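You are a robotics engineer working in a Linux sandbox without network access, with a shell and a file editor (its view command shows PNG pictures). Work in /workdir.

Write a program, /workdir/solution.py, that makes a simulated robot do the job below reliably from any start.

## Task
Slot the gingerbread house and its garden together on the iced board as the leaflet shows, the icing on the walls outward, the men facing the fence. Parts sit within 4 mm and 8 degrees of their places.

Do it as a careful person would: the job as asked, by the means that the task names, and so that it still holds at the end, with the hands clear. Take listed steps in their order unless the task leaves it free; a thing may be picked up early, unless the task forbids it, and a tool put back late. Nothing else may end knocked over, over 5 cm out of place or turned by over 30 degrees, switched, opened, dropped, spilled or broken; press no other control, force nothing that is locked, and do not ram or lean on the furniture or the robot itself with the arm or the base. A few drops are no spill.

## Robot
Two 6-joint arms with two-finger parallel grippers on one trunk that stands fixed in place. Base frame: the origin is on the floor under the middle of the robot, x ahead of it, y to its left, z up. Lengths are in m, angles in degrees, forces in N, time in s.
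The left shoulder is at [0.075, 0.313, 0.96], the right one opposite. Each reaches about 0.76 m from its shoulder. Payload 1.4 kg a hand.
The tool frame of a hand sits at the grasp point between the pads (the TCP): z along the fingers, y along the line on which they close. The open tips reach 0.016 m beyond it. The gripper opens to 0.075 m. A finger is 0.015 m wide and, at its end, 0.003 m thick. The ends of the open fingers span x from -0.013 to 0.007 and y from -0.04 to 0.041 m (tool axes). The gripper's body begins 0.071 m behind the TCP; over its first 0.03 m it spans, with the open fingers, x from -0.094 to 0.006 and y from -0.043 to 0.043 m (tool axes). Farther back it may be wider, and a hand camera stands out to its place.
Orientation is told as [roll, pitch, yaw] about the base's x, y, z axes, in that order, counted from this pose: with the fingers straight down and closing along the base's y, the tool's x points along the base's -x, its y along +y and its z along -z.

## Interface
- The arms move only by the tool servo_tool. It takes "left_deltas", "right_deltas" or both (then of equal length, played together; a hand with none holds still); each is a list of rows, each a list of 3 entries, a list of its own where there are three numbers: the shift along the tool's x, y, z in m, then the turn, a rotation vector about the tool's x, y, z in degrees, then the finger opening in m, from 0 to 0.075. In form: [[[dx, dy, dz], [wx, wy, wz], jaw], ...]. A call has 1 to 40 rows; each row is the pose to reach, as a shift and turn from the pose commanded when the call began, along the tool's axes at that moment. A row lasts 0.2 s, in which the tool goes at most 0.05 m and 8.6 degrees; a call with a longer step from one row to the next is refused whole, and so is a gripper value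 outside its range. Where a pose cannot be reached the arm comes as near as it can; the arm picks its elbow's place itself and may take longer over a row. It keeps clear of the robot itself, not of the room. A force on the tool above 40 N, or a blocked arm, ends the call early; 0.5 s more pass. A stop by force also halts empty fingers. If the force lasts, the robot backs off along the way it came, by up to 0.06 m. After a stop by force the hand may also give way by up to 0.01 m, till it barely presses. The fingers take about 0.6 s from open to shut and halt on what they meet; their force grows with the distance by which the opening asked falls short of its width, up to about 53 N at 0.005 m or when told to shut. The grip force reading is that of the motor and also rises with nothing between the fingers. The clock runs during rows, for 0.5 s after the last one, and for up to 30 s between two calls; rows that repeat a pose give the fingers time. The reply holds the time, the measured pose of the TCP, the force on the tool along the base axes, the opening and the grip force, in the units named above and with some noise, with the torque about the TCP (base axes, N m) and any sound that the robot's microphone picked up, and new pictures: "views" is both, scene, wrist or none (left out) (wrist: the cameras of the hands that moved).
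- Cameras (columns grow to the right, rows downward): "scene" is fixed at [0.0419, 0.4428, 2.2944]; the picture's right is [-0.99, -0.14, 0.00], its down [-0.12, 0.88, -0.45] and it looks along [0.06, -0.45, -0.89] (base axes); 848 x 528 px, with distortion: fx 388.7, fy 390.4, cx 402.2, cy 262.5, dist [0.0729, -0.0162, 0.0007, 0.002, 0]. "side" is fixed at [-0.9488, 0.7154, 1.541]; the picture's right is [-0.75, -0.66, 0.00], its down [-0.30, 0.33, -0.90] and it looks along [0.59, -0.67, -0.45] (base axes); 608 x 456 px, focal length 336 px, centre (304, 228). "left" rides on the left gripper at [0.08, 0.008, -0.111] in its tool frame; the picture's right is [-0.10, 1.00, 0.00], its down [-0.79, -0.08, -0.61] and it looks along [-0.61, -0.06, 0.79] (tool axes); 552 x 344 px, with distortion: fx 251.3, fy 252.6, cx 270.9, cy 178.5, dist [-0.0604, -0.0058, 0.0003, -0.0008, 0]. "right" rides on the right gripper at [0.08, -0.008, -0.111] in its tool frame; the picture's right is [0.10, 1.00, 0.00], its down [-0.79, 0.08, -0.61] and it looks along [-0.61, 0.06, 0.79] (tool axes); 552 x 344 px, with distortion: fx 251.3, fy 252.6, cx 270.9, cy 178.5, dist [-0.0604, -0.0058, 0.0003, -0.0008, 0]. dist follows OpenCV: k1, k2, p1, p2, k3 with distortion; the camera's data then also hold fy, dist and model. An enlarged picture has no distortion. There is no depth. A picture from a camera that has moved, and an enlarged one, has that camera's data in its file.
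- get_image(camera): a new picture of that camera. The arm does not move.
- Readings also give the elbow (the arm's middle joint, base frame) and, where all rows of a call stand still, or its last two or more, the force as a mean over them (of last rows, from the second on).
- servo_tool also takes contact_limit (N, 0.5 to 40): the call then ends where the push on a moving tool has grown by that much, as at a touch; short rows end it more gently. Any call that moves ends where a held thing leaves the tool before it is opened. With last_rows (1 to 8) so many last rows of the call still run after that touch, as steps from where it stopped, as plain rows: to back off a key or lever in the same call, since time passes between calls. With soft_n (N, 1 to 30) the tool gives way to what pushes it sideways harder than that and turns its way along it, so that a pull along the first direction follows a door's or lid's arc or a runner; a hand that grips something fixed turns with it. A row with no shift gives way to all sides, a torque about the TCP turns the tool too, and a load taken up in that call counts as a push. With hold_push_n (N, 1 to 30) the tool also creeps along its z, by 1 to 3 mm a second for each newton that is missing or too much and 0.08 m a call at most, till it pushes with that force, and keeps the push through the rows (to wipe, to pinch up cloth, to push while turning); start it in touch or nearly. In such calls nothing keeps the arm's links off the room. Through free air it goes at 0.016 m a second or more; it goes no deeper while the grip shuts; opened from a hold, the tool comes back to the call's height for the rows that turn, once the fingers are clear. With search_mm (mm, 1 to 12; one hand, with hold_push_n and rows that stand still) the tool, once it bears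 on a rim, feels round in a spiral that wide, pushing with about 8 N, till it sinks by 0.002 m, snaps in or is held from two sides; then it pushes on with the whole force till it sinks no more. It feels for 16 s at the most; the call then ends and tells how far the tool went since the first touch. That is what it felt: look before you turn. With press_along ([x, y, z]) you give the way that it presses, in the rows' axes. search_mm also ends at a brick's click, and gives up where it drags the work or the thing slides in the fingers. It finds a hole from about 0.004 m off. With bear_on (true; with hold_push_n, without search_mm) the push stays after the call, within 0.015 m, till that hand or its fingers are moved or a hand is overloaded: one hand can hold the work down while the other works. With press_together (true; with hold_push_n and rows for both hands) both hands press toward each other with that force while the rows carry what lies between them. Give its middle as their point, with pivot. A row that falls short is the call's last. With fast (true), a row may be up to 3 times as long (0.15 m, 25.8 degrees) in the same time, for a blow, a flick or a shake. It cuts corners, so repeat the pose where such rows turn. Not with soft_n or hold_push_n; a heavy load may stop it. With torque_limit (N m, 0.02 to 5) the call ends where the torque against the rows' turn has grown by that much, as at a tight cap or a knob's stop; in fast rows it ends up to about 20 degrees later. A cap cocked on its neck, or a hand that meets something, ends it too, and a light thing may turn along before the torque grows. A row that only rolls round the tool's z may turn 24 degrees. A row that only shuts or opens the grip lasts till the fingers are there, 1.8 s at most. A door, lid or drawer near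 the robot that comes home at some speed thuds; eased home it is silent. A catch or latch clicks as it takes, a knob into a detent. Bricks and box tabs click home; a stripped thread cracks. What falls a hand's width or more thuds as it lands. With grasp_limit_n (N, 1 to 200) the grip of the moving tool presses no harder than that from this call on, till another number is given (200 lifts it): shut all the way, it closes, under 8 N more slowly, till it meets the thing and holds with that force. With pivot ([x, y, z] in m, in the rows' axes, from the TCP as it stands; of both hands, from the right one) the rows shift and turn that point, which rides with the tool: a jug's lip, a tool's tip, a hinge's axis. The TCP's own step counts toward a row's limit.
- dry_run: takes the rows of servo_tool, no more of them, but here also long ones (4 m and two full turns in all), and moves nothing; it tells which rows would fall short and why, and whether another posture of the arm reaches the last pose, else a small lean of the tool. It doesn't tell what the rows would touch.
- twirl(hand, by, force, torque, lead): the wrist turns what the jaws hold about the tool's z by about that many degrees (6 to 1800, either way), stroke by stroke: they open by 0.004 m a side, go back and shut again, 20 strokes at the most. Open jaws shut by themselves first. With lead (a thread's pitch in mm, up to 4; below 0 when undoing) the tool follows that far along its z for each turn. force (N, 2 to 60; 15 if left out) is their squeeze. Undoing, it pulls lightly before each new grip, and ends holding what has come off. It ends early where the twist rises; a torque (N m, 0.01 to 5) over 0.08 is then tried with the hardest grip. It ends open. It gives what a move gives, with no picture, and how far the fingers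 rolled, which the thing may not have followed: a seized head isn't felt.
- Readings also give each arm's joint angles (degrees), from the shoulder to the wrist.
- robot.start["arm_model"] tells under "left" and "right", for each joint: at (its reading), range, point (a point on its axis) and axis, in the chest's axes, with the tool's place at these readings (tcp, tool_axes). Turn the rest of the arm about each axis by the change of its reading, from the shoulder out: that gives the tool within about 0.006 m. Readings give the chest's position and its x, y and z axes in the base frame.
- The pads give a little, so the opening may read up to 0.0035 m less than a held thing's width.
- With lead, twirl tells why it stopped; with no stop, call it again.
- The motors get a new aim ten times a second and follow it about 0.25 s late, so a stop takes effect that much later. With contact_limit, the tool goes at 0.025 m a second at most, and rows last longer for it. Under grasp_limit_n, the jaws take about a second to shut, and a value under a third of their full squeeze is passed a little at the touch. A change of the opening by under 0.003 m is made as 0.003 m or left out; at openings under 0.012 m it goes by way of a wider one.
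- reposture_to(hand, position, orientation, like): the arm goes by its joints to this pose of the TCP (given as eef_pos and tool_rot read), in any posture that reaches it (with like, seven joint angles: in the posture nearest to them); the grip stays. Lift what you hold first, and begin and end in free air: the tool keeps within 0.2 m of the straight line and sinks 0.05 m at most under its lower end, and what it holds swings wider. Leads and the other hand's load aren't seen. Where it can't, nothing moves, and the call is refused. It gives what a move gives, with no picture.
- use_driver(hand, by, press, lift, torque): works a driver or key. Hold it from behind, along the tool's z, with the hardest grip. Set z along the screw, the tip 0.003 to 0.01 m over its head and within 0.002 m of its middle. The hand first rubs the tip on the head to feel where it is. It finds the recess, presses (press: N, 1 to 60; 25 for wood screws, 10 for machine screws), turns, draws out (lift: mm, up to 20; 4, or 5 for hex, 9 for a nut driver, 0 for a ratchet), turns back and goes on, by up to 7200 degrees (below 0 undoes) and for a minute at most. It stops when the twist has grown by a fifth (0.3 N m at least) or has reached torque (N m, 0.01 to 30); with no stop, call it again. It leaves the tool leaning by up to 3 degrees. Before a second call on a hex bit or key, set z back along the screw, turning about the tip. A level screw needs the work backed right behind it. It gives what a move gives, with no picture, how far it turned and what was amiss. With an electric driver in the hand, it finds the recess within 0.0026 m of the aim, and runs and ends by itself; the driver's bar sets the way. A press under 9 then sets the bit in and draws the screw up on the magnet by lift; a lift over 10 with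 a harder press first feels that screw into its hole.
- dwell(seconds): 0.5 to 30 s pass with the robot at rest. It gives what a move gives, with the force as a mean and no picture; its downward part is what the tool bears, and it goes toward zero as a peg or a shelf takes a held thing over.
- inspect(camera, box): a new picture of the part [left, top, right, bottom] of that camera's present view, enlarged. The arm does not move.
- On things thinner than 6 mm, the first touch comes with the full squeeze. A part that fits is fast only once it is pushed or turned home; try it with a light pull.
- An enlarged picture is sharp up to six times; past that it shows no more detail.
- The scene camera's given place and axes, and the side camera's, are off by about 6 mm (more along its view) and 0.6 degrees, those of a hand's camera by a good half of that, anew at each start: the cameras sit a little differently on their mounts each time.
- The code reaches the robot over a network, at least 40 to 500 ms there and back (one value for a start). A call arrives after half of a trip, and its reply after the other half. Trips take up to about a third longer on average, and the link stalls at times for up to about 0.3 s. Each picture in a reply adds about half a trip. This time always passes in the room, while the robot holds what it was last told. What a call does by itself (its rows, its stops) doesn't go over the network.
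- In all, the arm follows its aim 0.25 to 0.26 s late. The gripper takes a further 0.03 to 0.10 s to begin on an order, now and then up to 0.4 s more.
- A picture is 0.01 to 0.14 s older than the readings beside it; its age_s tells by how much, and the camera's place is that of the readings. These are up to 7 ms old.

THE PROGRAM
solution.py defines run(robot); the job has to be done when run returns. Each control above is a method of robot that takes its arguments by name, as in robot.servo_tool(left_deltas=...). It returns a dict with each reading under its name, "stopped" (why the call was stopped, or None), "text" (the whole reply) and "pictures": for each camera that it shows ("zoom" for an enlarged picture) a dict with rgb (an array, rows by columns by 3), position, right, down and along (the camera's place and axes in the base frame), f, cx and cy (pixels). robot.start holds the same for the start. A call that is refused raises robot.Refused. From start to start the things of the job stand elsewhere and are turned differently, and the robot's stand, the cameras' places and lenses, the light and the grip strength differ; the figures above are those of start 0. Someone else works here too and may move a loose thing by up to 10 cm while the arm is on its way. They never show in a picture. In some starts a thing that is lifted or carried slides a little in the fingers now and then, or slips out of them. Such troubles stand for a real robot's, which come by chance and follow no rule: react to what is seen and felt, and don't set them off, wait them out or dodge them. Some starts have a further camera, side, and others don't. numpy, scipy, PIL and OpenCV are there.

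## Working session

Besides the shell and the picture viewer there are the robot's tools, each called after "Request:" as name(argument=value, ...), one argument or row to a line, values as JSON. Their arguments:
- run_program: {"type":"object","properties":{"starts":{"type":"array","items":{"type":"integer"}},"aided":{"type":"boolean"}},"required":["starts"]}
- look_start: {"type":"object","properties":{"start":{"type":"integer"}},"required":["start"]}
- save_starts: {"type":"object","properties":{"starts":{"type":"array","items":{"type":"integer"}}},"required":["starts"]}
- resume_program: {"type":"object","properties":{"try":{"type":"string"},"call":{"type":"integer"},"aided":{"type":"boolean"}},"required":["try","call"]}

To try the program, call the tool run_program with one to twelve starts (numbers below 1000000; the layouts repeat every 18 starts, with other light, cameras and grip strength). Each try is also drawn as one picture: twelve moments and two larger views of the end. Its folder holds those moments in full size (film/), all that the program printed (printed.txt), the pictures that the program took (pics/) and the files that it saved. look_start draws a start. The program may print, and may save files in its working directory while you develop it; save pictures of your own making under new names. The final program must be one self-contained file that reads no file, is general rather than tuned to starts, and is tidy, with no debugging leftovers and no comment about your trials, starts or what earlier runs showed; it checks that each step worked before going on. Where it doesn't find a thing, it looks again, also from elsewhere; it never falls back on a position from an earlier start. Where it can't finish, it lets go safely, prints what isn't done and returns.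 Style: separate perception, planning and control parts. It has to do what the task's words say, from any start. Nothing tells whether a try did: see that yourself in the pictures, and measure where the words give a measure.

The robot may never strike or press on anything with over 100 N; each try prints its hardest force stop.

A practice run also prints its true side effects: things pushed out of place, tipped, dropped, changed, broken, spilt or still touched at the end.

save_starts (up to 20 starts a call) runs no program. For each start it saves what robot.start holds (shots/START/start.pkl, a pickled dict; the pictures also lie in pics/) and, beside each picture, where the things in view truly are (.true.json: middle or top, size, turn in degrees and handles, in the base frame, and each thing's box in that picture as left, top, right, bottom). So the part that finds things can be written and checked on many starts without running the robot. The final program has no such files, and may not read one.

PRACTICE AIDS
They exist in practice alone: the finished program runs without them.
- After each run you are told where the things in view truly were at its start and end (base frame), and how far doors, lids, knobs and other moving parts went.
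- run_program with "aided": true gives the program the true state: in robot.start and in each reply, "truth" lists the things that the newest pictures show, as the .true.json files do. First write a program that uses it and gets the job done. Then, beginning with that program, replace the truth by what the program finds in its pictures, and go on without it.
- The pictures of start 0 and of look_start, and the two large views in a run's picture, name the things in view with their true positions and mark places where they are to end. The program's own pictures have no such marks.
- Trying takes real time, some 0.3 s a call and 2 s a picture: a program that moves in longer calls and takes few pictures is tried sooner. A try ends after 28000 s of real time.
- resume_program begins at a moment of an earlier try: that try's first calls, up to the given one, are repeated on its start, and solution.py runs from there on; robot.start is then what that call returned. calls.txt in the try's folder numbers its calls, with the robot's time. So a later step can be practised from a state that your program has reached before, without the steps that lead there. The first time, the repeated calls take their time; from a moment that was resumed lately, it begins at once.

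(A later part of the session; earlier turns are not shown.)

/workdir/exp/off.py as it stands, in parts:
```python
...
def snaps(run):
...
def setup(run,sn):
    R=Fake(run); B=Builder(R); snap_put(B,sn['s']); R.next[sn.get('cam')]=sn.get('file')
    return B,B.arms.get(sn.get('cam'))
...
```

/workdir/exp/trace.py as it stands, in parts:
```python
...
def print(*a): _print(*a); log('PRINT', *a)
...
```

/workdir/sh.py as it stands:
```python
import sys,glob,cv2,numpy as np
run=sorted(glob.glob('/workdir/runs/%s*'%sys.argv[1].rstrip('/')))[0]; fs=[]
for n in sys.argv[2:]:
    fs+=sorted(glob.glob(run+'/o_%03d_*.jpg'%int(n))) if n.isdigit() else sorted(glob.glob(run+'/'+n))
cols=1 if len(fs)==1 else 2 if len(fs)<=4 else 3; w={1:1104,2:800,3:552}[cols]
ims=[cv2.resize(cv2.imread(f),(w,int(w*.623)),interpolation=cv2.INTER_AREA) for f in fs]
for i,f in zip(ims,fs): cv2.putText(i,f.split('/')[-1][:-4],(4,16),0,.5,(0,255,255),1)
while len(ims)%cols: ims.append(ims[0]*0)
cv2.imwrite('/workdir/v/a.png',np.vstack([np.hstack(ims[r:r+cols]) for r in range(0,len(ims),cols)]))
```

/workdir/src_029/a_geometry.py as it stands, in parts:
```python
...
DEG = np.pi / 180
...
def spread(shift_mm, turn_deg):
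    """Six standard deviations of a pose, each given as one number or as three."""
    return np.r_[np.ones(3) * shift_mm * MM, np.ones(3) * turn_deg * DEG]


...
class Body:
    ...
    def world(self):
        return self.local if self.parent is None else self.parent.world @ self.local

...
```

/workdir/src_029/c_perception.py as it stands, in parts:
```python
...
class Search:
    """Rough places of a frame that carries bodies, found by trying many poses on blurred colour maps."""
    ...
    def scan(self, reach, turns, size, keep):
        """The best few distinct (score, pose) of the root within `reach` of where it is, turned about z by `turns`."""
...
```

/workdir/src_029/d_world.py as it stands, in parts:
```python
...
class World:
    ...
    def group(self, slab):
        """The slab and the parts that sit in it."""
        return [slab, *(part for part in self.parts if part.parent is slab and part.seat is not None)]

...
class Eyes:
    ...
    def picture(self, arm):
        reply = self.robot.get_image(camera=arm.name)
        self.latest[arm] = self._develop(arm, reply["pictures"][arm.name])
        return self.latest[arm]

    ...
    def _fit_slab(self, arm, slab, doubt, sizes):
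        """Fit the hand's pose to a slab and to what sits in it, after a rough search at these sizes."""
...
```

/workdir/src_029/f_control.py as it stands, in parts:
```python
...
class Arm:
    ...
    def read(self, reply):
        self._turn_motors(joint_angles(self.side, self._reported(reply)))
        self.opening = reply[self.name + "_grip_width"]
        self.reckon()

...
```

View /workdir/runs/029_start3/film.png

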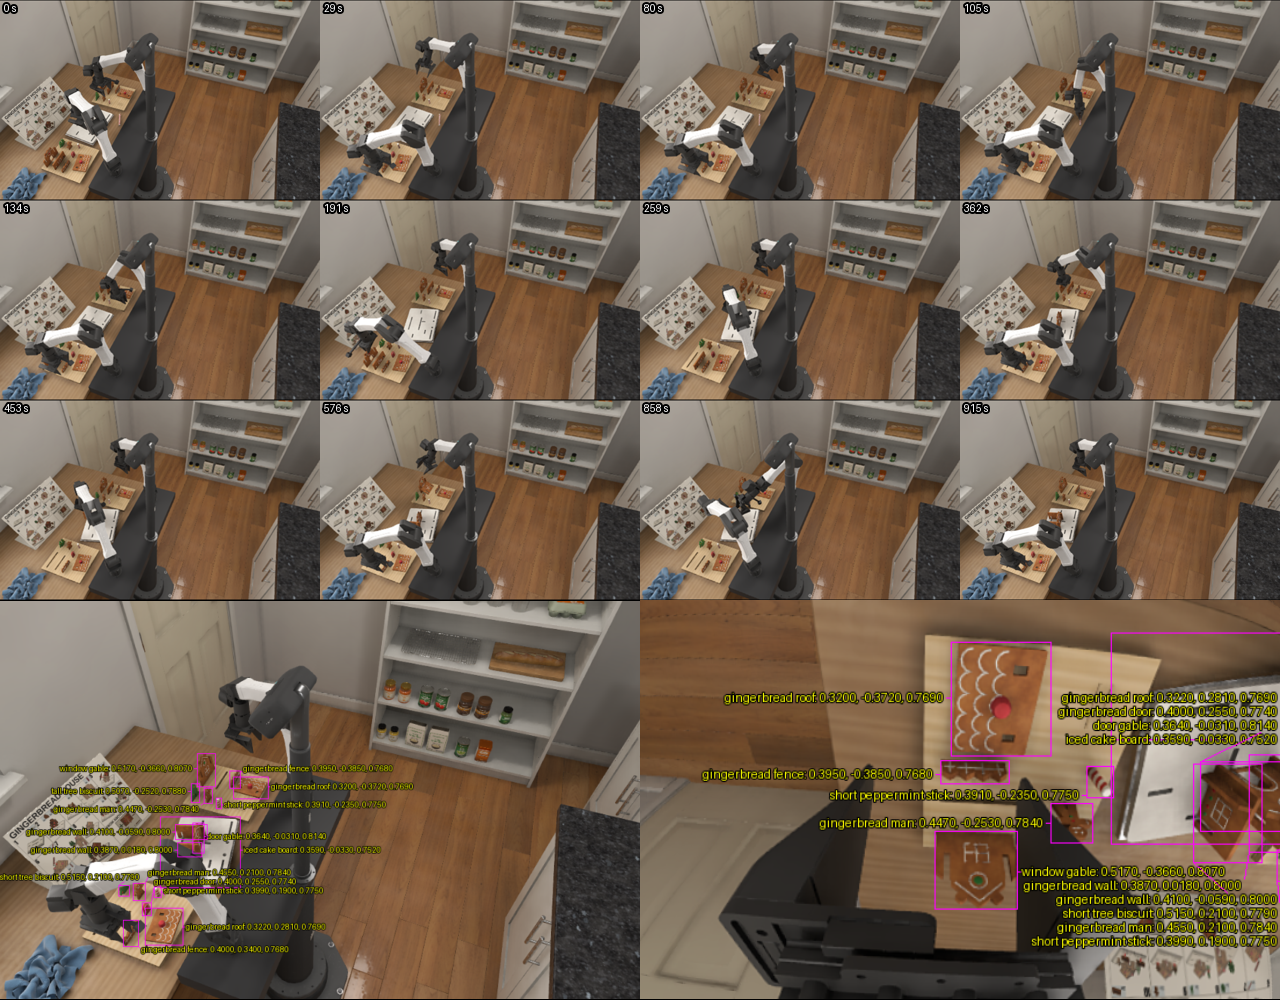

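```bash
cd /workdir; head -7 runs/029_start3/log.txt | cut -c1-200; python sh.py 029_start3 4 8; grep -n -E "^(SURE|LIKELY|DOUBTFUL)|SURE, " src/*.py; grep -h " find " runs/02[789]*/log.txt | grep rack | cut -c1-110
```

```text
    0  scenario 0.1217 [0, 1, 2, 3] /workdir/runs/029_start3
    0  find left board True 0.90,0.36,0.87,0.26 0.432 -0.009 -93.3 [ 0.   0.4  0.3  0.2 -0.7 -0. ] #1 (1.2s)
    0  find right board True 0.98,0.98,0.98,0.98 0.426 -0.010 -88.7 [-0.2 -0.2 -0.2 -0.4  2.   0. ] #2 (0.7s)
    8  choose_view left  
   10  track left board True 0.95 0.436 -0.014 -91.0 res [-0.0 0.1 0.3 0.0 0.0 -0.0] 
   10  choose_view left  
   15  find left left rack True 0.83,0.42,0.48,0.19 0.519 0.328 -88.9 [ 0.1  2.1 -1.3 -0.1 -1.2  1.6] #3 (1.0s)
src/d_world.py:150:SURE, LIKELY, DOUBTFUL = 0.8, 0.58, 0.4
   13  find left left rack True 0.36,0.93,0.34,0.94 0.468 0.317 -90.5 [ 1.2  0.3  0.2 -0.9 -1.  -2.4] #3 (1.2s
   44  find right right rack True 0.33,0.92,0.55,0.15 0.424 -0.403 -105.9 [-1.9 -0.6  1.1  3.1  0.4  0.8] #11 
   12  find left left rack True 0.86,0.34,0.16,0.46 0.454 0.336 -88.3 [-2.6  1.6 -0.8  3.1 -1.9  5.6] #3 (1.2s
   33  find right right rack True 0.86,0.50,0.44,0.34 0.476 -0.361 -88.5 [ 1.2 -0.4  0.3 -2.7  1.8  1.3] #6 (1
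   14  find left left rack True 0.86,0.74,0.17,0.34 0.569 0.332 -90.2 [-0.6  0.8 -1.2 -0.5  0.8 -1.9] #3 (1.3s
   34  find right right rack True 0.88,0.24,0.45,0.20 0.578 -0.350 -86.3 [-0.5 -0.2  0.4 -1.3 -1.  -2. ] #6 (1
   14  find left left rack True 0.83,0.46,0.40,0.20 0.519 0.328 -89.0 [ 0.   2.  -1.3 -0.1 -1.2  1.6] #3 (1.2s
   32  find right right rack False 0.53,0.61,0.30,0.30 0.530 -0.350 -90.0 [ 0.5 -0.6  0.4 -0.3  2.   4.2] #6 (
   40  find right right rack True 0.90,0.35,0.27,0.45 0.509 -0.365 -88.4 [ 0.4 -0.7  0.5 -0.4  1.7  4.2] #7 (1
   14  find left left rack True 0.90,0.37,0.44,0.33 0.613 0.271 -91.4 [ 0.4  1.3 -0.1  0.6  0.8 -2.4] #3 (1.2s
   30  find right right rack True 0.39,0.57,0.31,0.92 0.576 -0.432 -92.9 [-2.3 -0.3  2.1  1.2 -0.9 -3.4] #6 (1
   15  find left left rack True 0.87,0.46,0.53,0.88 0.502 0.344 -87.8 [-2.2  1.7 -0.6  3.4 -1.  -0.7] #3 (1.2s
   32  find right right rack True 0.95,0.94,0.94,0.31 0.507 -0.355 -86.8 [ 1.1 -0.3  0.7 -1.9 -0.6 -1.5] #6 (1
   14  find left left rack True 0.90,0.48,0.47,0.21 0.565 0.322 -89.8 [ 0.7  0.6 -0.3  0.1  0.6 -0.5] #3 (1.2s
   32  find right right rack True 0.95,0.56,0.49,0.55 0.557 -0.359 -91.0 [-0.9 -0.3  0.2  0.9 -0.1  0.8] #6 (1
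   16  find left left rack True 0.94,0.25,0.25,0.34 0.637 0.221 -91.5 [-0.6  1.6 -3.1 -2.6 -1.7 -0.2] #3 (1.2s
   33  find right right rack False 0.51,0.30,0.30,0.37 0.530 -0.350 -90.0 [-2.8 -0.6  0.3 -0.3  0.7 -2.1] #6 (
   37  find right right rack True 0.33,0.48,0.29,0.92 0.611 -0.497 -92.7 [-2.7 -0.3 -0.1 -0.2  0.8 -2.1] #7 (1
   14  find left left rack False 0.45,0.42,0.40,0.38 0.530 0.350 -90.0 [-0.4  1.2 -0.5  1.1 -1.  -0.2] #3 (1.2
   17  find left left rack True 0.88,0.87,0.36,0.87 0.509 0.428 -88.5 [-0.2  0.8 -0.1  1.  -1.5  0.5] #4 (1.3s
   36  find right right rack True 0.86,0.17,0.45,0.16 0.518 -0.261 -88.3 [-0.   1.2 -0.6 -0.6 -1.2 -1.3] #7 (1
   16  find left left rack True 0.91,0.30,0.25,0.91 0.461 0.384 -89.7 [-1.3  0.5  0.2  1.1  0.4  0.1] #3 (1.1s
   37  find right right rack True 0.82,0.49,0.44,0.45 0.453 -0.312 -78.5 [ 0.5  1.3 -1.1 -0.8  1.1  0.2] #6 (1
   16  find left left rack True 0.85,0.52,0.44,0.51 0.522 0.329 -90.5 [-1.   1.5 -1.6  0.1 -1.4 -4.5] #3 (1.1s
   38  find right right rack True 0.89,0.88,0.44,0.48 0.512 -0.372 -91.6 [-1.2 -0.3  0.5 -0.3 -1.1 -0.4] #6 (1
   16  find left left rack True 0.41,0.82,0.17,0.40 0.506 0.330 -89.8 [-0.9  1.   0.3  1.9  0.7  3.8] #3 (1.1s
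   37  find right right rack True 0.90,0.88,0.89,0.35 0.480 -0.368 -85.3 [-0.4 -0.   1.1  0.5 -1.1 -0.9] #6 (1
   16  find left left rack True 0.38,0.86,0.35,0.37 0.551 0.396 -86.9 [-2.2  2.5  0.   3.5  1.1  0.5] #3 (1.0s
   33  find right right rack True 0.84,0.19,0.24,0.27 0.576 -0.302 -90.9 [ 2.4  0.1 -0.7 -2.9 -1.1  0. ] #4 (1
   16  find left left rack False 0.56,0.51,0.30,0.44 0.530 0.350 -90.0 [ 1.8 -0.6  0.3 -2.1  0.4  1.3] #3 (1.0
   20  find left left rack True 0.93,0.19,0.24,0.92 0.527 0.311 -92.5 [ 1.4  0.7 -0.8 -2.3  0.1 -0. ] #4 (1.0s
   34  find right right rack True 0.94,0.23,0.47,0.42 0.498 -0.410 -92.6 [-3.2  0.6  0.7  2.1 -0.9  0.4] #5 (1
   14  find left left rack False 0.45,0.43,0.30,0.35 0.530 0.350 -90.0 [ 1.   0.6 -0.2 -0.7 -0.7 -1.8] #3 (1.0
   18  find left left rack True 0.90,0.91,0.28,0.46 0.468 0.326 -90.4 [ 0.4  0.9 -0.5 -0.8 -1.  -3.1] #4 (1.0s
   32  find right right rack True 0.34,0.22,0.86,0.24 0.423 -0.405 -105.9 [-2.2 -0.6  1.6  2.5  0.3  0.7] #5 (
   15  find left left rack True 0.83,0.42,0.48,0.19 0.519 0.328 -88.9 [ 0.1  2.1 -1.3 -0.1 -1.2  1.6] #3 (1.0s
   29  find right right rack True 0.52,0.64,0.54,0.17 0.436 -0.367 -90.3 [0.5 0.1 0.  0.6 2.  5.4] #4 (0.9s)
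  296    find right right rack False 0.44,0.23,0.40,0.20 0.451 -0.367 -88.9 [ 1.1  0.8 -0.5 -0.4  2.1  4.2] #3
  300    find right right rack True 0.47,0.47,0.65,0.56 0.451 -0.345 -87.1 [ 1.   0.9 -0.8 -0.1  2.   4.2] #33
  390     find right right rack False 0.49,0.25,0.51,0.32 0.447 -0.351 -87.4 [ 0.6 -0.7 -0.2  0.7  1.6  4.2] #
  394     find right right rack True 0.48,0.90,0.51,0.47 0.507 -0.364 -88.3 [ 0.5 -0.8  0.1  0.6  1.6  4.2] #3
   18  find left left rack True 0.83,0.52,0.56,0.23 0.516 0.371 -88.3 [ 0.5  0.3 -0.9 -0.4 -0.1  3.6] #3 (1.0s
   32  find right right rack True 0.87,0.34,0.27,0.87 0.482 -0.319 -91.5 [ 1.6 -1.3  0.5 -2.   0.9  1.2] #4 (1
   16  find left left rack True 0.91,0.37,0.49,0.30 0.501 0.344 -87.9 [-2.2  1.6 -0.6  3.4 -0.9 -0.8] #3 (1.0s
   29  find right right rack True 0.95,0.36,0.95,0.30 0.506 -0.354 -87.0 [ 1.2 -0.3  0.8 -2.  -0.7 -1.2] #4 (1
```

View /workdir/v/a.png

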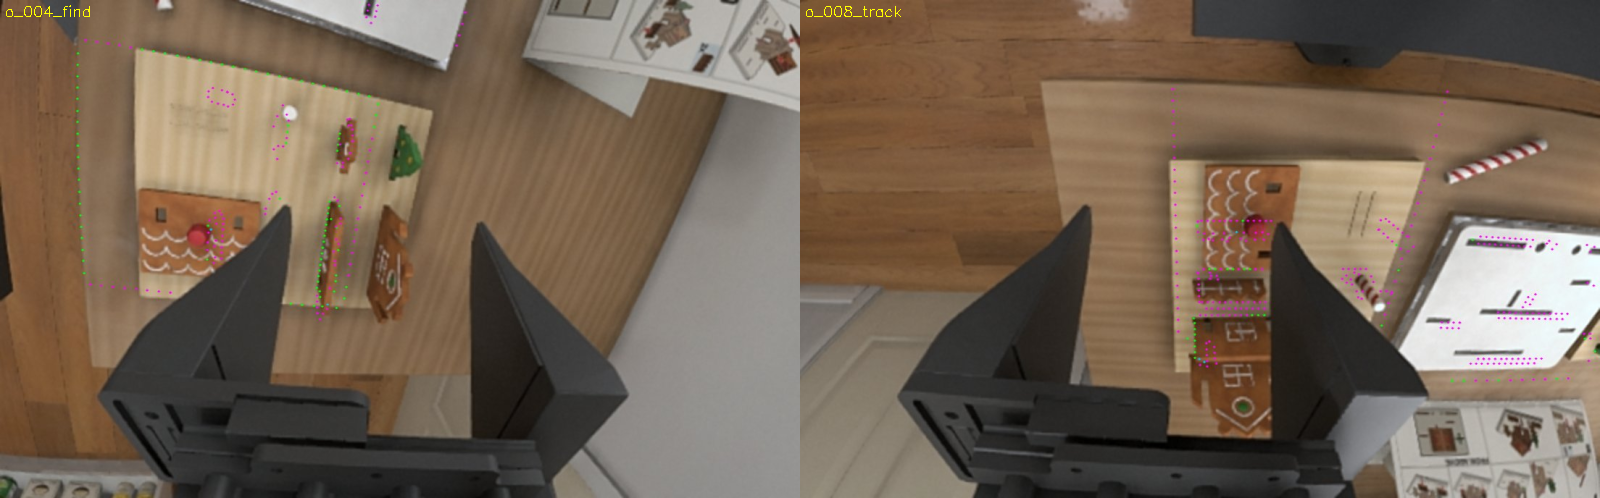

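```bash
cd /workdir; sed -n '/^class Search/,$p' src/c_perception.py; cat exp/off.py; sed -n '/^class World/,/^SURE/p' src/d_world.py
```

```text
class Search:
    """Rough places of a frame that carries bodies, found by trying many poses on blurred colour maps."""

    def __init__(self, picture, root, bodies, scene, count=160):
        self.picture, self.root = picture, root
        eye, rows = picture.eye, []
        for body in bodies:
            shape, T = body.shape, body.world
            view = unit(apply(inverse(T), eye) - shape.points)
            slab = np.isin(shape.colours, (WHITE, WOOD))
            outline = (dot(view, shape.first) > 0) != (dot(view, shape.second) > 0)
            index = np.flatnonzero(np.where(slab, shape.first[:, 2] > 0.9, outline))[::3]
            across = unit(np.cross(shape.along[index], view[index]))
            across *= np.sign(dot(across, shape.first[index] + shape.second[index]))[:, None]
            outward = np.where(slab[index, None], shape.second[index], across) @ T[:3, :3].T
            points = apply(T, shape.points[index])
            free = ~picture.hides(points + outward * 0.5 * MM, scene)
            rows.append(np.c_[points, outward, shape.colours[index]][free])
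        rows = np.vstack(rows)
        rows = rows[np.linspace(0, len(rows) - 1, min(count, len(rows))).astype(int)]
        back = inverse(root.world)
        self.points, self.outward = apply(back, rows[:, :3]), rows[:, 3:6] @ back[:3, :3].T
        self.colours = rows[:, 6].astype(int)
        self.metres_per_pixel = np.linalg.norm(rows[:, :3] - eye, axis=1).mean() / picture.focal[0] if len(rows) else 1

    def score(self, to_camera, size):
        """For each pose of the root in the camera's frame, the mean step in colour across the outline."""
        picture, total = self.picture, 0
        blur = round(size / self.metres_per_pixel * 1.4) / 2
        to_camera = to_camera.astype(np.float32)
        for colour in np.unique(self.colours):
            rows = self.colours == colour
            pair = np.vstack([self.points[rows] + k * size * self.outward[rows] for k in (-1, 1)]).astype(np.float32)
            pixels = picture.pixels(pair @ to_camera[:, :3, :3].transpose(0, 2, 1) + to_camera[:, None, :3, 3])
            inside, outside = np.split(picture.sample(picture.share(colour, blur), pixels), 2, axis=1)
            total = total + ((inside - outside) * np.logical_and(*np.split(picture.shows(pixels), 2, axis=1))).sum(1)
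        return total / max(len(self.points), 1)

    def scan(self, reach, turns, size, keep):
        """The best few distinct (score, pose) of the root within `reach` of where it is, turned about z by `turns`."""
        offsets = np.arange(-reach, reach + 1e-6, size)
        x, y = (grid.ravel() for grid in np.meshgrid(offsets, offsets))
        steps = [np.c_[x, y, np.zeros((len(x), 3)), np.full(len(x), turn)] for turn in turns]
        seen = inverse(self.picture.camera.world) @ self.root.world
        scores = np.concatenate([self.score(seen @ steps_to_poses(step), size) for step in steps])
        steps, best = np.vstack(steps), []
        while len(best) < keep and scores.max() > 0:
            step = steps[scores.argmax()]
            best.append((scores.max(), self.root.local @ from_step(step)))
            off = steps - step
            scores[(np.hypot(off[:, 0], off[:, 1]) < 3.1 * size) & (np.abs(wrap(off[:, 5])) < 25 * DEG)] = 0
        return best

    def refine(self, free, sizes):
        """Poses of the frames in `free`, each within its spread, with the best score nearby. Sizes are in mm."""
        nodes, scale = list(free), np.concatenate(list(free.values()))
        camera, random = self.picture.camera, np.random.default_rng(0)
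        mean, cloud = np.zeros(len(scale)), np.eye(len(scale))
        for size in np.repeat(sizes, 3) * MM:
            trials = np.vstack([mean, mean + random.standard_normal((300, len(cloud))) @ cloud])
            root, eye = self.root.world, camera.world
            for node, steps in zip(nodes, np.split(trials * scale, len(nodes), axis=1)):
                change = node.world @ steps_to_poses(steps) @ inverse(node.world)
                root = change @ root if self.root.hangs_on(node) else root
                eye = change @ eye if camera.hangs_on(node) else eye
            scores = self.score(np.linalg.inv(eye) @ root, size) - 0.002 * dot(trials, trials)
            elite = trials[np.argsort(-scores)[:25]]
            cloud = (elite - (0.6 * elite.mean(0) + 0.4 * mean)) * 1.1 / np.sqrt(len(elite))
            mean = elite.mean(0)
        return {node: node.local @ from_step(step) for node, step in zip(nodes, np.split(mean * scale, len(nodes)))}
"offline perception harness: replays stored pictures with the world state at that moment"
import sys,os,time; sys.path.insert(0,'/workdir')
exec(open('/workdir/lib.py').read()); exec(open('/workdir/exp/snap.py').read())
class Fake:
    Refused=Exception
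    def __init__(s,run): s.run=run; s.start=pickle.load(open('/workdir/shots/0/start.pkl','rb')); s.next={}
    def get_image(s,camera): return dict(pictures={camera:loadpic(s.next[camera])})
    def inspect(s,camera,box):
        d=loadpic(s.next[camera]); l,t,r,b=box; k=552/(r-l); f=d['f']*k; cx=(d['cx']-l)*k; cy=(d['cy']-t)*k
        K=np.array([[d['f'],0,d['cx']-.5],[0,d.get('fy',d['f']),d['cy']-.5],[0,0,1]]); K2=np.array([[f,0,cx-.5],[0,f,cy-.5],[0,0,1]])
        m=cv2.initUndistortRectifyMap(K,np.array(d['dist']),None,K2,(552,int((b-t)*k)),cv2.CV_32FC1)
        return dict(pictures=dict(zoom=dict(rgb=cv2.remap(d['rgb'],*m,cv2.INTER_CUBIC),f=f,cx=cx,cy=cy)))
def snaps(run):
    out=[]
    with open(run+'/snaps.pkl','rb') as f:
        while True:
            try: out.append(pickle.load(f))
            except EOFError: break
    files=sorted((f[:-4] for f in glob.glob(run+'/pics/*.png') if '/000_' not in f),key=lambda f:int(os.path.basename(f).split('_')[0]))
    for s,f in zip([s for s in out if s['tag']=='pic'],files): s['file']=f
    return out
def mmdeg(s): return '[%s]' % ' '.join('%.1f' % v for v in np.r_[s[:3] / MM, s[3:] / DEG])
def setup(run,sn):
    R=Fake(run); B=Builder(R); snap_put(B,sn['s']); R.next[sn.get('cam')]=sn.get('file')
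    return B,B.arms.get(sn.get('cam'))
def main_slab(B,arm):
    pic=B.eyes.latest[arm]; c=arm.camera.world; p=c[:3,3]+c[:3,2]*(B.world.table-c[2,3])/min(c[2,2],-.3)
    if arm.load is None: return min(B.world.slabs,key=lambda s:np.linalg.norm(apply(s.world,s.shape.box.mean(0))-(p+arm.tool.world[:3,3])/2))
    return min(B.world.slabs,key=lambda s:np.linalg.norm(apply(s.world,s.shape.box.mean(0))-arm.tool.world[:3,3]))
def view(B,arm,k=2,pic=None,bodies=None):
    pic=pic or B.eyes.latest[arm]; sc=B.world.scene(); cs=[Contour(pic,b,sc) for b in bodies or sc]
    for c in cs: c.match(3)
    return draw(pic,cs,k)
def crop(im,pic,pts,k=2,size=(400,400),pad=15):
    px=pic.project(pts); c=(px.min(0)+px.max(0))/2*k; r=(np.ptp(px,axis=0).max()/2+pad)*k
    return cv2.resize(cv2.getRectSubPix(np.ascontiguousarray(im),(int(2*r),int(2*r)),(float(c[0]),float(c[1]))),size,interpolation=cv2.INTER_CUBIC)
class World:
    """What the robot knows of the things on the table."""

    def __init__(self, arms):
        self.arms = arms
        self.board = Slab("board", BOARD, 24, BOARD_HANDLES)
        self.racks = {hand: Slab(hand + " rack", RACKS[hand], 17, np.multiply(RACK_HANDLES, [side, 1, 1, 1]))
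                      for hand, side in SIDES.items()}
        self.slabs = [self.board, *self.racks.values()]
        self.cradle = Body("cradle", CRADLE, None, self.racks["right"])
        self.parts = kit_parts()
        for part in self.parts:
            if part.seat is not None:
                part.parent, part.local = self.racks[part.hand], part.home
        self.estimator = Estimator(list(arms.values()), self.slabs)
        self.front, self.back, self.unseen = 0.3, 0.62, 0.15

    @property
    def table(self):
        return self.estimator.table

    def other(self, arm):
        return next(each for each in self.arms.values() if each is not arm)

    def holder(self, part):
        return next((arm for arm in self.arms.values() if arm.load is part), None)

    def note_extent(self):
        """All things are found: the table is free between the fronts and the backs of the slabs, and a bit beyond."""
        for slab in self.slabs:
            slab.lay_at = slab.world
        along = np.concatenate([apply(slab.world, slab.shape.sparse)[:, 0] for slab in self.slabs])
        self.front = min(apply(rack.world, rack.shape.sparse)[:, 0].min() for rack in self.racks.values())
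        self.back, self.unseen = along.max() + 0.07, 0

    def scene(self):
        return [body for body in self.slabs + self.parts if body.found] + [arm.tool for arm in self.arms.values()]

    def group(self, slab):
        """The slab and the parts that sit in it."""
        return [slab, *(part for part in self.parts if part.parent is slab and part.seat is not None)]

    def support(self, point):
        """The slab under a point, or None."""
        return next((slab for slab in self.slabs if slab.found and slab.covers(point)), None)

    def nearest_slab(self, point):
        return min((slab for slab in self.slabs if slab.found),
                   key=lambda slab: slab.shape.distance(apply(inverse(slab.world), [point]))[0])

    def floor(self, point):
        slab = self.support(point)
        return self.table + (slab.height if slab else 0)

    def over_floor(self, eye, point, height):
        """The place on the line from an eye through a point that is so high above what lies under it."""
        for slab in (*self.slabs, None):
            level = self.table + (slab.height if slab else 0) + height
            place = eye + (point - eye) * (level - eye[2]) / (point[2] - eye[2])
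            if slab is None or self.support(place) is slab:
                return place

    def front_of(self, hand):
        """The middle of the front of a hand's rack, where the loose parts belong."""
        return apply(self.racks[hand].world, np.array([45 * SIDES[hand], -170, 0]) * MM)

    def at_home(self, part):
        return any(near(T, part.world, 8, 10) for T in self.racks[part.hand].world @ part.home @ part.kind.turns)

    def lose(self, part):
        """All that is known of a part now is where it was last."""
        if self.holder(part) is not None:
            self.holder(part).load = None
        part.hang_on(None)
        part.found, part.seat, part.lost_at = False, None, part.middle

    def upon(self, part):
        """The parts on the board that have to come off before this one can."""
        return [other for other in self.parts if other.fitted and part in other.covers]

    def others(self, part):
        """The parts, other than this one, whose places are known."""
        return [other for other in self.parts if other.found and other is not part]


# Shares of an outline that lie on edges in a picture, and the least share of a biscuit's front that is iced.
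SURE, LIKELY, DOUBTFUL = 0.8, 0.58, 0.4
```

```bash
cd /workdir; cat exp/snap.py; cat > /tmp/f.py <<'E'
exec(open('/workdir/exp/off.py').read())
for run in sorted(glob.glob('runs/02[89]*')):
    S=[s for s in snaps(run) if s['tag']=='pic' and not s['zoom']][:7]
    for sn in S:
        try: B,arm=setup(run,sn)
        except Exception as e: print(run,e); break
        rack=B.world.racks[arm.name]
        if rack.found or abs(rack.world[0,3]-0.53)>1e-6: continue
        B.eyes.picture(arm); bodies=B.world.group(rack); out=[]
        for sc,rack.local in Search(B.eyes.latest[arm],rack,bodies,bodies).scan(.15,np.arange(-36,37,12)*DEG,.015,8):
            out.append('%.2f/%.2f'%(sc,B.eyes._fit_slab(arm,rack,spread(20,4),(12,6,3)).score))
        print(run[5:],arm.name,' '.join(out))
E
OMP_NUM_THREADS=1 python /tmp/f.py
```

```text
# ---------- development snapshots ----------
def snap_objects(B):
    W = B.world; A = list(B.arms.values())
    return [W, W.estimator, *W.slabs, *W.parts, *A, *(x for a in A for x in (a.tool, a.camera, a.hold))]
SNAP_KEYS = 'front back unseen state covariance local parent found lost_at seat lay_at offsets residual play lag motors command jaw squeeze load way_out opening hand'.split()
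def snap_take(B):
    O = snap_objects(B); ids = {id(o): i for i, o in enumerate(O)}
    enc = lambda v: ('ref', ids[id(v)]) if id(v) in ids else ('arr', v.tolist()) if isinstance(v, np.ndarray) else ('val', v if v is None or isinstance(v, (str, bool)) else float(v))
    return dict(o=[{k: enc(v) for k, v in vars(o).items() if k in SNAP_KEYS} for o in O], bal=[b.tolist() for b in B.eyes.balance.values()])
def snap_put(B, s):
    O = snap_objects(B)
    for o, d in zip(O, s['o']):
        for k, (t, v) in d.items(): k == 'fitted' or setattr(o, k, O[v] if t == 'ref' else np.array(v) if t == 'arr' else v)
    for a, b in zip(B.arms.values(), s['bal']): B.eyes.balance[a] = np.array(b)
028_start11 left 0.13/0.90 0.09/0.48 0.08/0.47 0.07/0.21 0.07/0.13 0.07/0.36 0.07/0.90 0.07/0.22
028_start11 right 0.13/0.95 0.13/0.56 0.08/0.49 0.08/0.55 0.08/0.30 0.07/0.30 0.07/0.62 0.07/0.51
028_start13 left 0.12/0.94 0.08/0.26 0.07/0.23 0.07/0.34 0.07/0.78 0.07/0.21 0.06/0.23 0.06/0.30
028_start13 right 0.10/0.51 0.08/0.29 0.08/0.30 0.07/0.37 0.07/0.17 0.06/0.32 0.06/0.15 0.06/0.23
028_start13 right 0.12/0.40 0.08/0.48 0.08/0.28 0.07/0.92 0.06/0.42 0.06/0.31 0.06/0.10 0.06/0.50
028_start16 left 0.10/0.57 0.09/0.42 0.08/0.40 0.08/0.38 0.07/0.23 0.07/0.31 0.06/0.21 0.06/0.15
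028_start16 left 0.22/0.88 0.13/0.87 0.11/0.36 0.10/0.87 0.10/0.18 0.09/0.24 0.08/0.14 0.07/0.21
028_start16 right 0.11/0.86 0.06/0.17 0.06/0.45 0.06/0.19 0.06/0.21 0.05/0.19 0.05/0.17 0.05/0.19
028_start2 left 0.07/0.91 0.06/0.30 0.06/0.23 0.06/0.91 0.06/0.35 0.06/0.21 0.05/0.41 0.05/0.61
028_start2 right 0.10/0.82 0.07/0.81 0.06/0.59 0.06/0.45 0.06/0.81 0.05/0.38 0.05/0.19 0.05/0.33
028_start5 left 0.10/0.85 0.08/0.52 0.07/0.44 0.07/0.51 0.07/0.20 0.06/0.49 0.05/0.21 0.05/0.84
028_start5 right 0.13/0.89 0.08/0.88 0.08/0.28 0.07/0.48 0.07/0.30 0.07/0.35 0.06/0.23 0.06/0.26
028_start7 left 0.08/0.41 0.07/0.82 0.07/0.11 0.07/0.40 0.06/0.49 0.05/0.22 0.05/0.35 0.05/0.17
028_start7 right 0.16/0.89 0.12/0.88 0.09/0.89 0.09/0.36 0.09/0.28 0.08/0.89 0.08/0.20 0.08/0.27
029_start0 left 0.11/0.38 0.10/0.86 0.08/0.35 0.08/0.37 0.07/0.87 0.06/0.40 0.05/0.19 0.05/0.19
029_start0 right 0.15/0.84 0.09/0.30 0.08/0.23 0.08/0.27 0.08/0.83 0.07/0.31 0.06/0.45 0.06/0.81
029_start1 left 0.12/0.56 0.10/0.51 0.08/0.30 0.07/0.44 0.07/0.22 0.06/0.33 0.06/0.29 0.06/0.27
029_start1 left 0.14/0.93 0.08/0.19 0.07/0.24 0.07/0.92 0.07/0.26 0.06/0.31 0.06/0.19 0.05/0.25
029_start1 right 0.10/0.94 0.09/0.23 0.08/0.47 0.07/0.42 0.07/0.35 0.07/0.53 0.06/0.46 0.06/0.16
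029_start12 left 0.10/0.47 0.09/0.49 0.08/0.38 0.08/0.35 0.06/0.40 0.05/0.28 0.05/0.24 0.05/0.20
029_start12 left 0.18/0.90 0.09/0.91 0.09/0.28 0.09/0.46 0.08/0.27 0.08/0.90 0.08/0.24 0.07/0.20
029_start12 right 0.08/0.34 0.06/0.23 0.06/0.86 0.05/0.21 0.05/0.24 0.05/0.88 0.05/0.13 0.05/0.31
029_start3 left 0.13/0.83 0.11/0.42 0.11/0.43 0.09/0.20 0.08/0.21 0.07/0.22 0.07/0.42 0.07/0.31
029_start3 right 0.13/0.52 0.10/0.64 0.10/0.54 0.10/0.28 0.09/0.20 0.09/0.23 0.08/0.27 0.08/0.29
029_start4 left 0.13/0.83 0.09/0.52 0.08/0.56 0.07/0.23 0.07/0.83 0.06/0.27 0.06/0.82 0.05/0.27
029_start4 right 0.09/0.87 0.06/0.34 0.06/0.27 0.06/0.87 0.06/0.78 0.06/0.22 0.05/0.55 0.05/0.24
029_start9 left 0.10/0.91 0.07/0.37 0.07/0.49 0.06/0.28 0.06/0.36 0.06/0.32 0.05/0.23 0.05/0.24
029_start9 right 0.13/0.95 0.09/0.36 0.08/0.95 0.07/0.30 0.07/0.34 0.07/0.45 0.07/0.25 0.07/0.33
```

```bash
cd /workdir; for s in 1 4 9 12; do echo == $s; grep -E "PRINT|DROPPED|refit_loose|grip " runs/029_start$s/log.txt | sed -E 's/(True|False) [0-9.,]+ /\1 /' | cut -c1-130 | awk '{k=$2 $3 $4 $5 $6 $7; if (k!=p) print; p=k}' | head -42; done
```

```text
== 1
   43    refit_loose left left roof True mid [336.5 317.2 766.2] yaw -93 up [  0.1  -0.4 100. ] #6 
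   54    refit_loose right right roof True mid [ 303.1 -401.6  772.4] yaw -92 up [  0.   0. 100.] #8 
   63    refit_loose right ridge stick True mid [ 258.4 -271.   767.1] yaw -141 up [ -0.  -0. 100.] #10 
  148     grip left std score 13.8 lean 5 open 31
  175  DROPPED door
  190    refit_loose left door True mid [385.8 229.5 760.9] yaw -4 up [ 5.4 99.9 -0.1] #15 
  208   refit_loose left door True mid [386.3 228.7 760. ] yaw -4 up [ -0.  100.   -0.1] #17 
  208      grip left edge1 score 8.4 lean 5 open 41
  215     refit_loose left door True mid [386.  228.8 759.9] yaw -4 up [ -0.  100.   -0.1] #18 
  314  PRINT door: it does not go in
  342     grip left std score 15.3 lean 0 open 31
  370  DROPPED short tree
  387    refit_loose left short tree True mid [554.4 260.5 742.7] yaw -168 up [ -0.1 100.    0. ] #29 (0.7s)
  396      grip left edge1 score 6.8 lean 0 open 65
  401     refit_loose left short tree True mid [554.9 258.7 740.9] yaw -168 up [  0. 100.   0.] #32 
  408  PRINT short tree: the fingers have met something
  414    refit_loose left short tree True mid [555.7 259.7 741.8] yaw -168 up [ -0.1 100.    0. ] #33 (0.7s)
  426      grip None
  426  PRINT short tree: no grip reaches it
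  426      grip None
  426  PRINT short tree: no grip reaches it
  426      grip None
  426  PRINT short tree: no grip reaches it
  426      grip None
  426  PRINT short tree: no grip reaches it
  426     grip right std score 13.0 lean 15 open 31
  454  DROPPED tall tree
  466    refit_loose right tall tree False mid [ 497.5 -294.2  787. ] yaw -92 up [  0.   0. 100.] #38 (0.6s)
  491    refit_loose right tall tree True mid [ 454.4 -283.3  792.6] yaw -93 up [ 0.2 55.  83.5] #40 (0.7s)
  514      grip None
  514  PRINT tall tree: no grip reaches it
  514      grip None
  514  PRINT tall tree: no grip reaches it
  514      grip None
  514  PRINT tall tree: no grip reaches it
  514      grip None
  514  PRINT tall tree: no grip reaches it
  514      grip None
  514  PRINT tall tree: no grip reaches it
  514     grip left std score 15.1 lean 0 open 31
  545  DROPPED left man
  562    refit_loose left left man True mid [468.  207.3 760.2] yaw 111 up [ -0. 100.   0.] #45 
== 4
   40    refit_loose left left roof True mid [315.4 441.8 770.2] yaw 33 up [ -0.1   0.1 100. ] #5 (1.0s)
   73    refit_loose right right roof True mid [ 284.9 -337.5  770.8] yaw 35 up [ -0.   -0.1 100. ] #8 (0.9s)
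  104    refit_loose right ridge stick True mid [ 334.3 -198.3  765.6] yaw 74 up [ -0.  -0. 100.] #11 
  113       grip right std score 9.6 lean 0 open 36
  118      refit_loose right ridge stick True mid [ 333.1 -197.8  764.3] yaw 74 up [ -0.  -0. 100.] #14 
  213     grip left std score 14.8 lean 0 open 31
  241  DROPPED door
  255    refit_loose left door True mid [395.8 324.2 759. ] yaw -0 up [  0. 100.  -0.] #20 
  268   refit_loose left door True mid [402.  328.4 759.2] yaw -1 up [ -0. 100.  -0.] #22 
  268      grip left edge1 score 8.4 lean 5 open 41
  279     refit_loose left door False mid [401.8 328.5 759.3] yaw -1 up [ -0. 100.  -0.] #23 
  279  PRINT door: it is not where it was
  293    refit_loose left door True mid [402.5 321.5 785.2] yaw -90 up [-2.6  8.6 99.6] #26 
  307   refit_loose left door False mid [402.9 321.4 785.1] yaw -90 up [-2.6  8.6 99.6] #28 
  311   refit_loose left door False mid [403.  321.5 785. ] yaw -90 up [-2.6  8.6 99.6] #29 
  315    refit_loose left door True mid [405.2 325.5 759.7] yaw 179 up [  0. 100.  -0.] #30 
  328   refit_loose left door True mid [400.4 333.7 759.7] yaw 179 up [ -0. 100.   0.] #32 
  328      grip left edge1 score 8.4 lean 5 open 41
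  335     refit_loose left door False mid [400.3 333.7 760. ] yaw 179 up [ -0. 100.   0.] #33 
  335  PRINT door: it is not where it was
  349    refit_loose left door True mid [398.8 325.  760.2] yaw 180 up [  0. 100.  -0.] #36 
  362   refit_loose left door True mid [398.3 328.6 760.2] yaw 179 up [ -0. 100.  -0.] #38 
  362      grip left edge1 score 8.4 lean 5 open 41
  369     refit_loose left door False mid [398.3 328.6 760.3] yaw 179 up [ -0. 100.  -0.] #39 
  369  PRINT door: it is not where it was
  382    refit_loose left door True mid [403.3 325.4 760.3] yaw 180 up [ -0. 100.  -0.] #42 
  396   refit_loose left door True mid [411.1 332.9 760.4] yaw 179 up [  0. 100.  -0.] #44 
  396      grip left edge1 score 8.4 lean 5 open 41
  402     refit_loose left door False mid [411.  332.8 760.6] yaw 179 up [  0. 100.  -0.] #45 
  402  PRINT door: it is not where it was
  419    refit_loose left door True mid [402.9 313.2 783. ] yaw -92 up [-0.3  5.8 99.8] #48 
  433   refit_loose left door False mid [402.8 313.2 782.9] yaw -92 up [-0.3  5.8 99.8] #50 
  441    refit_loose left door True mid [402.9 323.9 783.3] yaw -91 up [-1.2  6.6 99.8] #52 
  455   refit_loose left door False mid [402.8 324.  783.3] yaw -91 up [-1.2  6.6 99.8] #54 
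  464    refit_loose left door True mid [403.8 332.3 760.7] yaw 179 up [ -0. 100.  -0.] #56 
  478   refit_loose left door False mid [403.7 332.3 760.7] yaw 179 up [ -0. 100.  -0.] #58 
  498    refit_loose left door False mid [403.8 331.8 760.6] yaw 179 up [ -0. 100.  -0.] #62 
  527    refit_loose right door False mid [403.8 332.1 760.4] yaw 179 up [ -0. 100.  -0.] #66 
  539    refit_loose right door False mid [403.7 332.4 760.4] yaw 179 up [ -0. 100.  -0.] #68 
  554    refit_loose left door False mid [403.8 332.4 760.3] yaw 179 up [ -0. 100.  -0.] #70 
  570    refit_loose left door False mid [403.7 332.4 760.4] yaw 179 up [ -0. 100.  -0.] #72 
  570  PRINT door: it is nowhere to be seen
== 9
   36    refit_loose left left roof True mid [310.9 335.6 769.2] yaw -88 up [  0.2   0.6 100. ] #5 (0.8s)
   61    refit_loose right right roof True mid [ 315.7 -350.7  771.9] yaw -171 up [ -0.1  -0.1 100. ] #7 (0.9s)
   74    refit_loose right ridge stick True mid [ 304.9 -249.1  765.4] yaw 3 up [  0.  -0. 100.] #10 
  120     grip right std score 15.7 lean 0 open 31
  145  DROPPED right man
  158    refit_loose right right man True mid [ 399.8 -262.3  759.8] yaw -89 up [  0.1 100.    0. ] #14 (0.6s)
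  177      grip None
  177  PRINT right man: no grip reaches it
  177      grip None
  177  PRINT right man: no grip reaches it
  177      grip None
  177  PRINT right man: no grip reaches it
  177      grip None
  177  PRINT right man: no grip reaches it
  177      grip None
  177  PRINT right man: no grip reaches it
  177     grip left std score 13.9 lean 5 open 23
  199  DROPPED left fence
  211    refit_loose left left fence True mid [367.5 351.8 765.8] yaw -88 up [-0.3 96.6 26. ] #19 (0.6s)
  231      grip None
  231  PRINT left fence: no grip reaches it
  231      grip None
  231  PRINT left fence: no grip reaches it
  231      grip None
  231  PRINT left fence: no grip reaches it
  231      grip None
  231  PRINT left fence: no grip reaches it
  231      grip None
  231  PRINT left fence: no grip reaches it
  231     grip right std score 15.2 lean 0 open 31
  258  DROPPED right fence
  270    refit_loose right right fence True mid [ 373.  -384.7  761.7] yaw -82 up [  0. 100.   0.] #24 
  286      grip right edge1 score 4.4 lean 30 open 62
  295     refit_loose right right fence True mid [ 375.6 -385.   765.5] yaw -81 up [-0.2 97.3 23.2] #27 
  299  PRINT right fence: the fingers have met something
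  312    refit_loose right right fence True mid [ 374.6 -384.6  761.2] yaw -81 up [ -0. 100.   0.] #30 
  319      grip right edge1 score 7.1 lean 0 open 62
  327     refit_loose right right fence True mid [ 374.2 -386.1  769. ] yaw -80 up [-11.4  97.7  17.9] #33 
  503  PRINT right fence: no hand holds it the right way
  541     grip left std score 15.3 lean 0 open 36
  566  DROPPED left post
  578    refit_loose left left post False mid [382.3 204.1 775.6] yaw -88 up [  0.   0. 100.] #52 
== 12
   39    refit_loose left left roof True mid [277.  380.1 770.9] yaw -164 up [ -0.2   0.  100. ] #6 (0.6s)
   56    refit_loose right right roof True mid [ 206.9 -412.4  773.1] yaw 170 up [ -0.3  -0.2 100. ] #9 (0.9s)
   90    refit_loose right ridge stick True mid [ 366.2 -284.1  767.7] yaw -104 up [ -0.  -0. 100.] #12 
  144     grip right std score 15.4 lean 0 open 31
  162  DROPPED right man
  174    refit_loose right right man True mid [ 425.2 -297.6  765.5] yaw 24 up [ -0. 100.   0.] #17 (0.6s)
  192      grip None
  192  PRINT right man: no grip reaches it
  192      grip None
  192  PRINT right man: no grip reaches it
  192      grip None
  192  PRINT right man: no grip reaches it
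  192      grip None
  192  PRINT right man: no grip reaches it
  192      grip None
  192  PRINT right man: no grip reaches it
  192     grip left std score 14.4 lean 0 open 31
  219  DROPPED left fence
  231    refit_loose left left fence True mid [343.8 335.9 773.8] yaw -92 up [ 1.8 39.  92. ] #22 
  251      grip left std score 13.9 lean 0 open 23
  254     refit_loose left left fence True mid [345.8 337.2 770.5] yaw -92 up [-0.5 25.  96.8] #25 
  299     grip right std score 15.3 lean 0 open 31
  325  DROPPED right fence
  338    refit_loose right right fence True mid [ 278.1 -396.3  762.2] yaw -110 up [ -0.1 100.    0. ] #32 
  345      grip None
  345  PRINT right fence: no grip reaches it
  345      grip None
  345  PRINT right fence: no grip reaches it
  345      grip None
  345  PRINT right fence: no grip reaches it
  345      grip None
  345  PRINT right fence: no grip reaches it
  345      grip None
  345  PRINT right fence: no grip reaches it
  345     grip right std score 15.6 lean 0 open 36
  369  DROPPED right post
  379    refit_loose right right post False mid [ 349.4 -247.9  775.8] yaw -106 up [  0.   0. 100.] #37 
  425    refit_loose right right post True mid [ 351.1 -268.6  788.4] yaw 45 up [  0.  -0. 100.] #45 
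  441      grip right std score 15.6 lean 0 open 36
  445     refit_loose right right post False mid [ 350.7 -263.7  788.5] yaw 46 up [  0.1  -0.1 100. ] #48 
  445  PRINT right post: it is not where it was
  461    refit_loose right right post False mid [ 349.6 -248.2  776.6] yaw -106 up [  0.   0. 100.] #51 
```

```bash
cd /workdir; cat sh.py; python - <<'E'
import cv2,glob,numpy as np
L=[('1',33),('1',42),('4',22),('4',23),('9',16),('9',21),('9',27),('9',56),('12',19),('12',34),('12',48),('12',47)]
ims=[]
for s,n in L:
    f=glob.glob('runs/029_start%s/o_%03d_*.jpg'%(s,n)); f=sorted(f,key=len)[0]
    im=cv2.resize(cv2.imread(f),(552,344),interpolation=cv2.INTER_AREA); cv2.putText(im,'%s #%d'%(s,n),(5,18),0,.6,(0,255,255),2); ims.append(im)
cv2.imwrite('v/a.png',np.vstack([np.hstack(ims[i:i+3]) for i in range(0,12,3)]))
E
```

```text
import sys,glob,cv2,numpy as np
run=sorted(glob.glob('/workdir/runs/%s*'%sys.argv[1].rstrip('/')))[0]; fs=[]
for n in sys.argv[2:]:
    fs+=sorted(glob.glob(run+'/o_%03d_*.jpg'%int(n))) if n.isdigit() else sorted(glob.glob(run+'/'+n))
cols=1 if len(fs)==1 else 2 if len(fs)<=4 else 3; w={1:1104,2:800,3:552}[cols]
ims=[cv2.resize(cv2.imread(f),(w,int(w*.623)),interpolation=cv2.INTER_AREA) for f in fs]
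for i,f in zip(ims,fs): cv2.putText(i,f.split('/')[-1][:-4],(4,16),0,.5,(0,255,255),1)
while len(ims)%cols: ims.append(ims[0]*0)
cv2.imwrite('/workdir/v/a.png',np.vstack([np.hstack(ims[r:r+cols]) for r in range(0,len(ims),cols)]))
```

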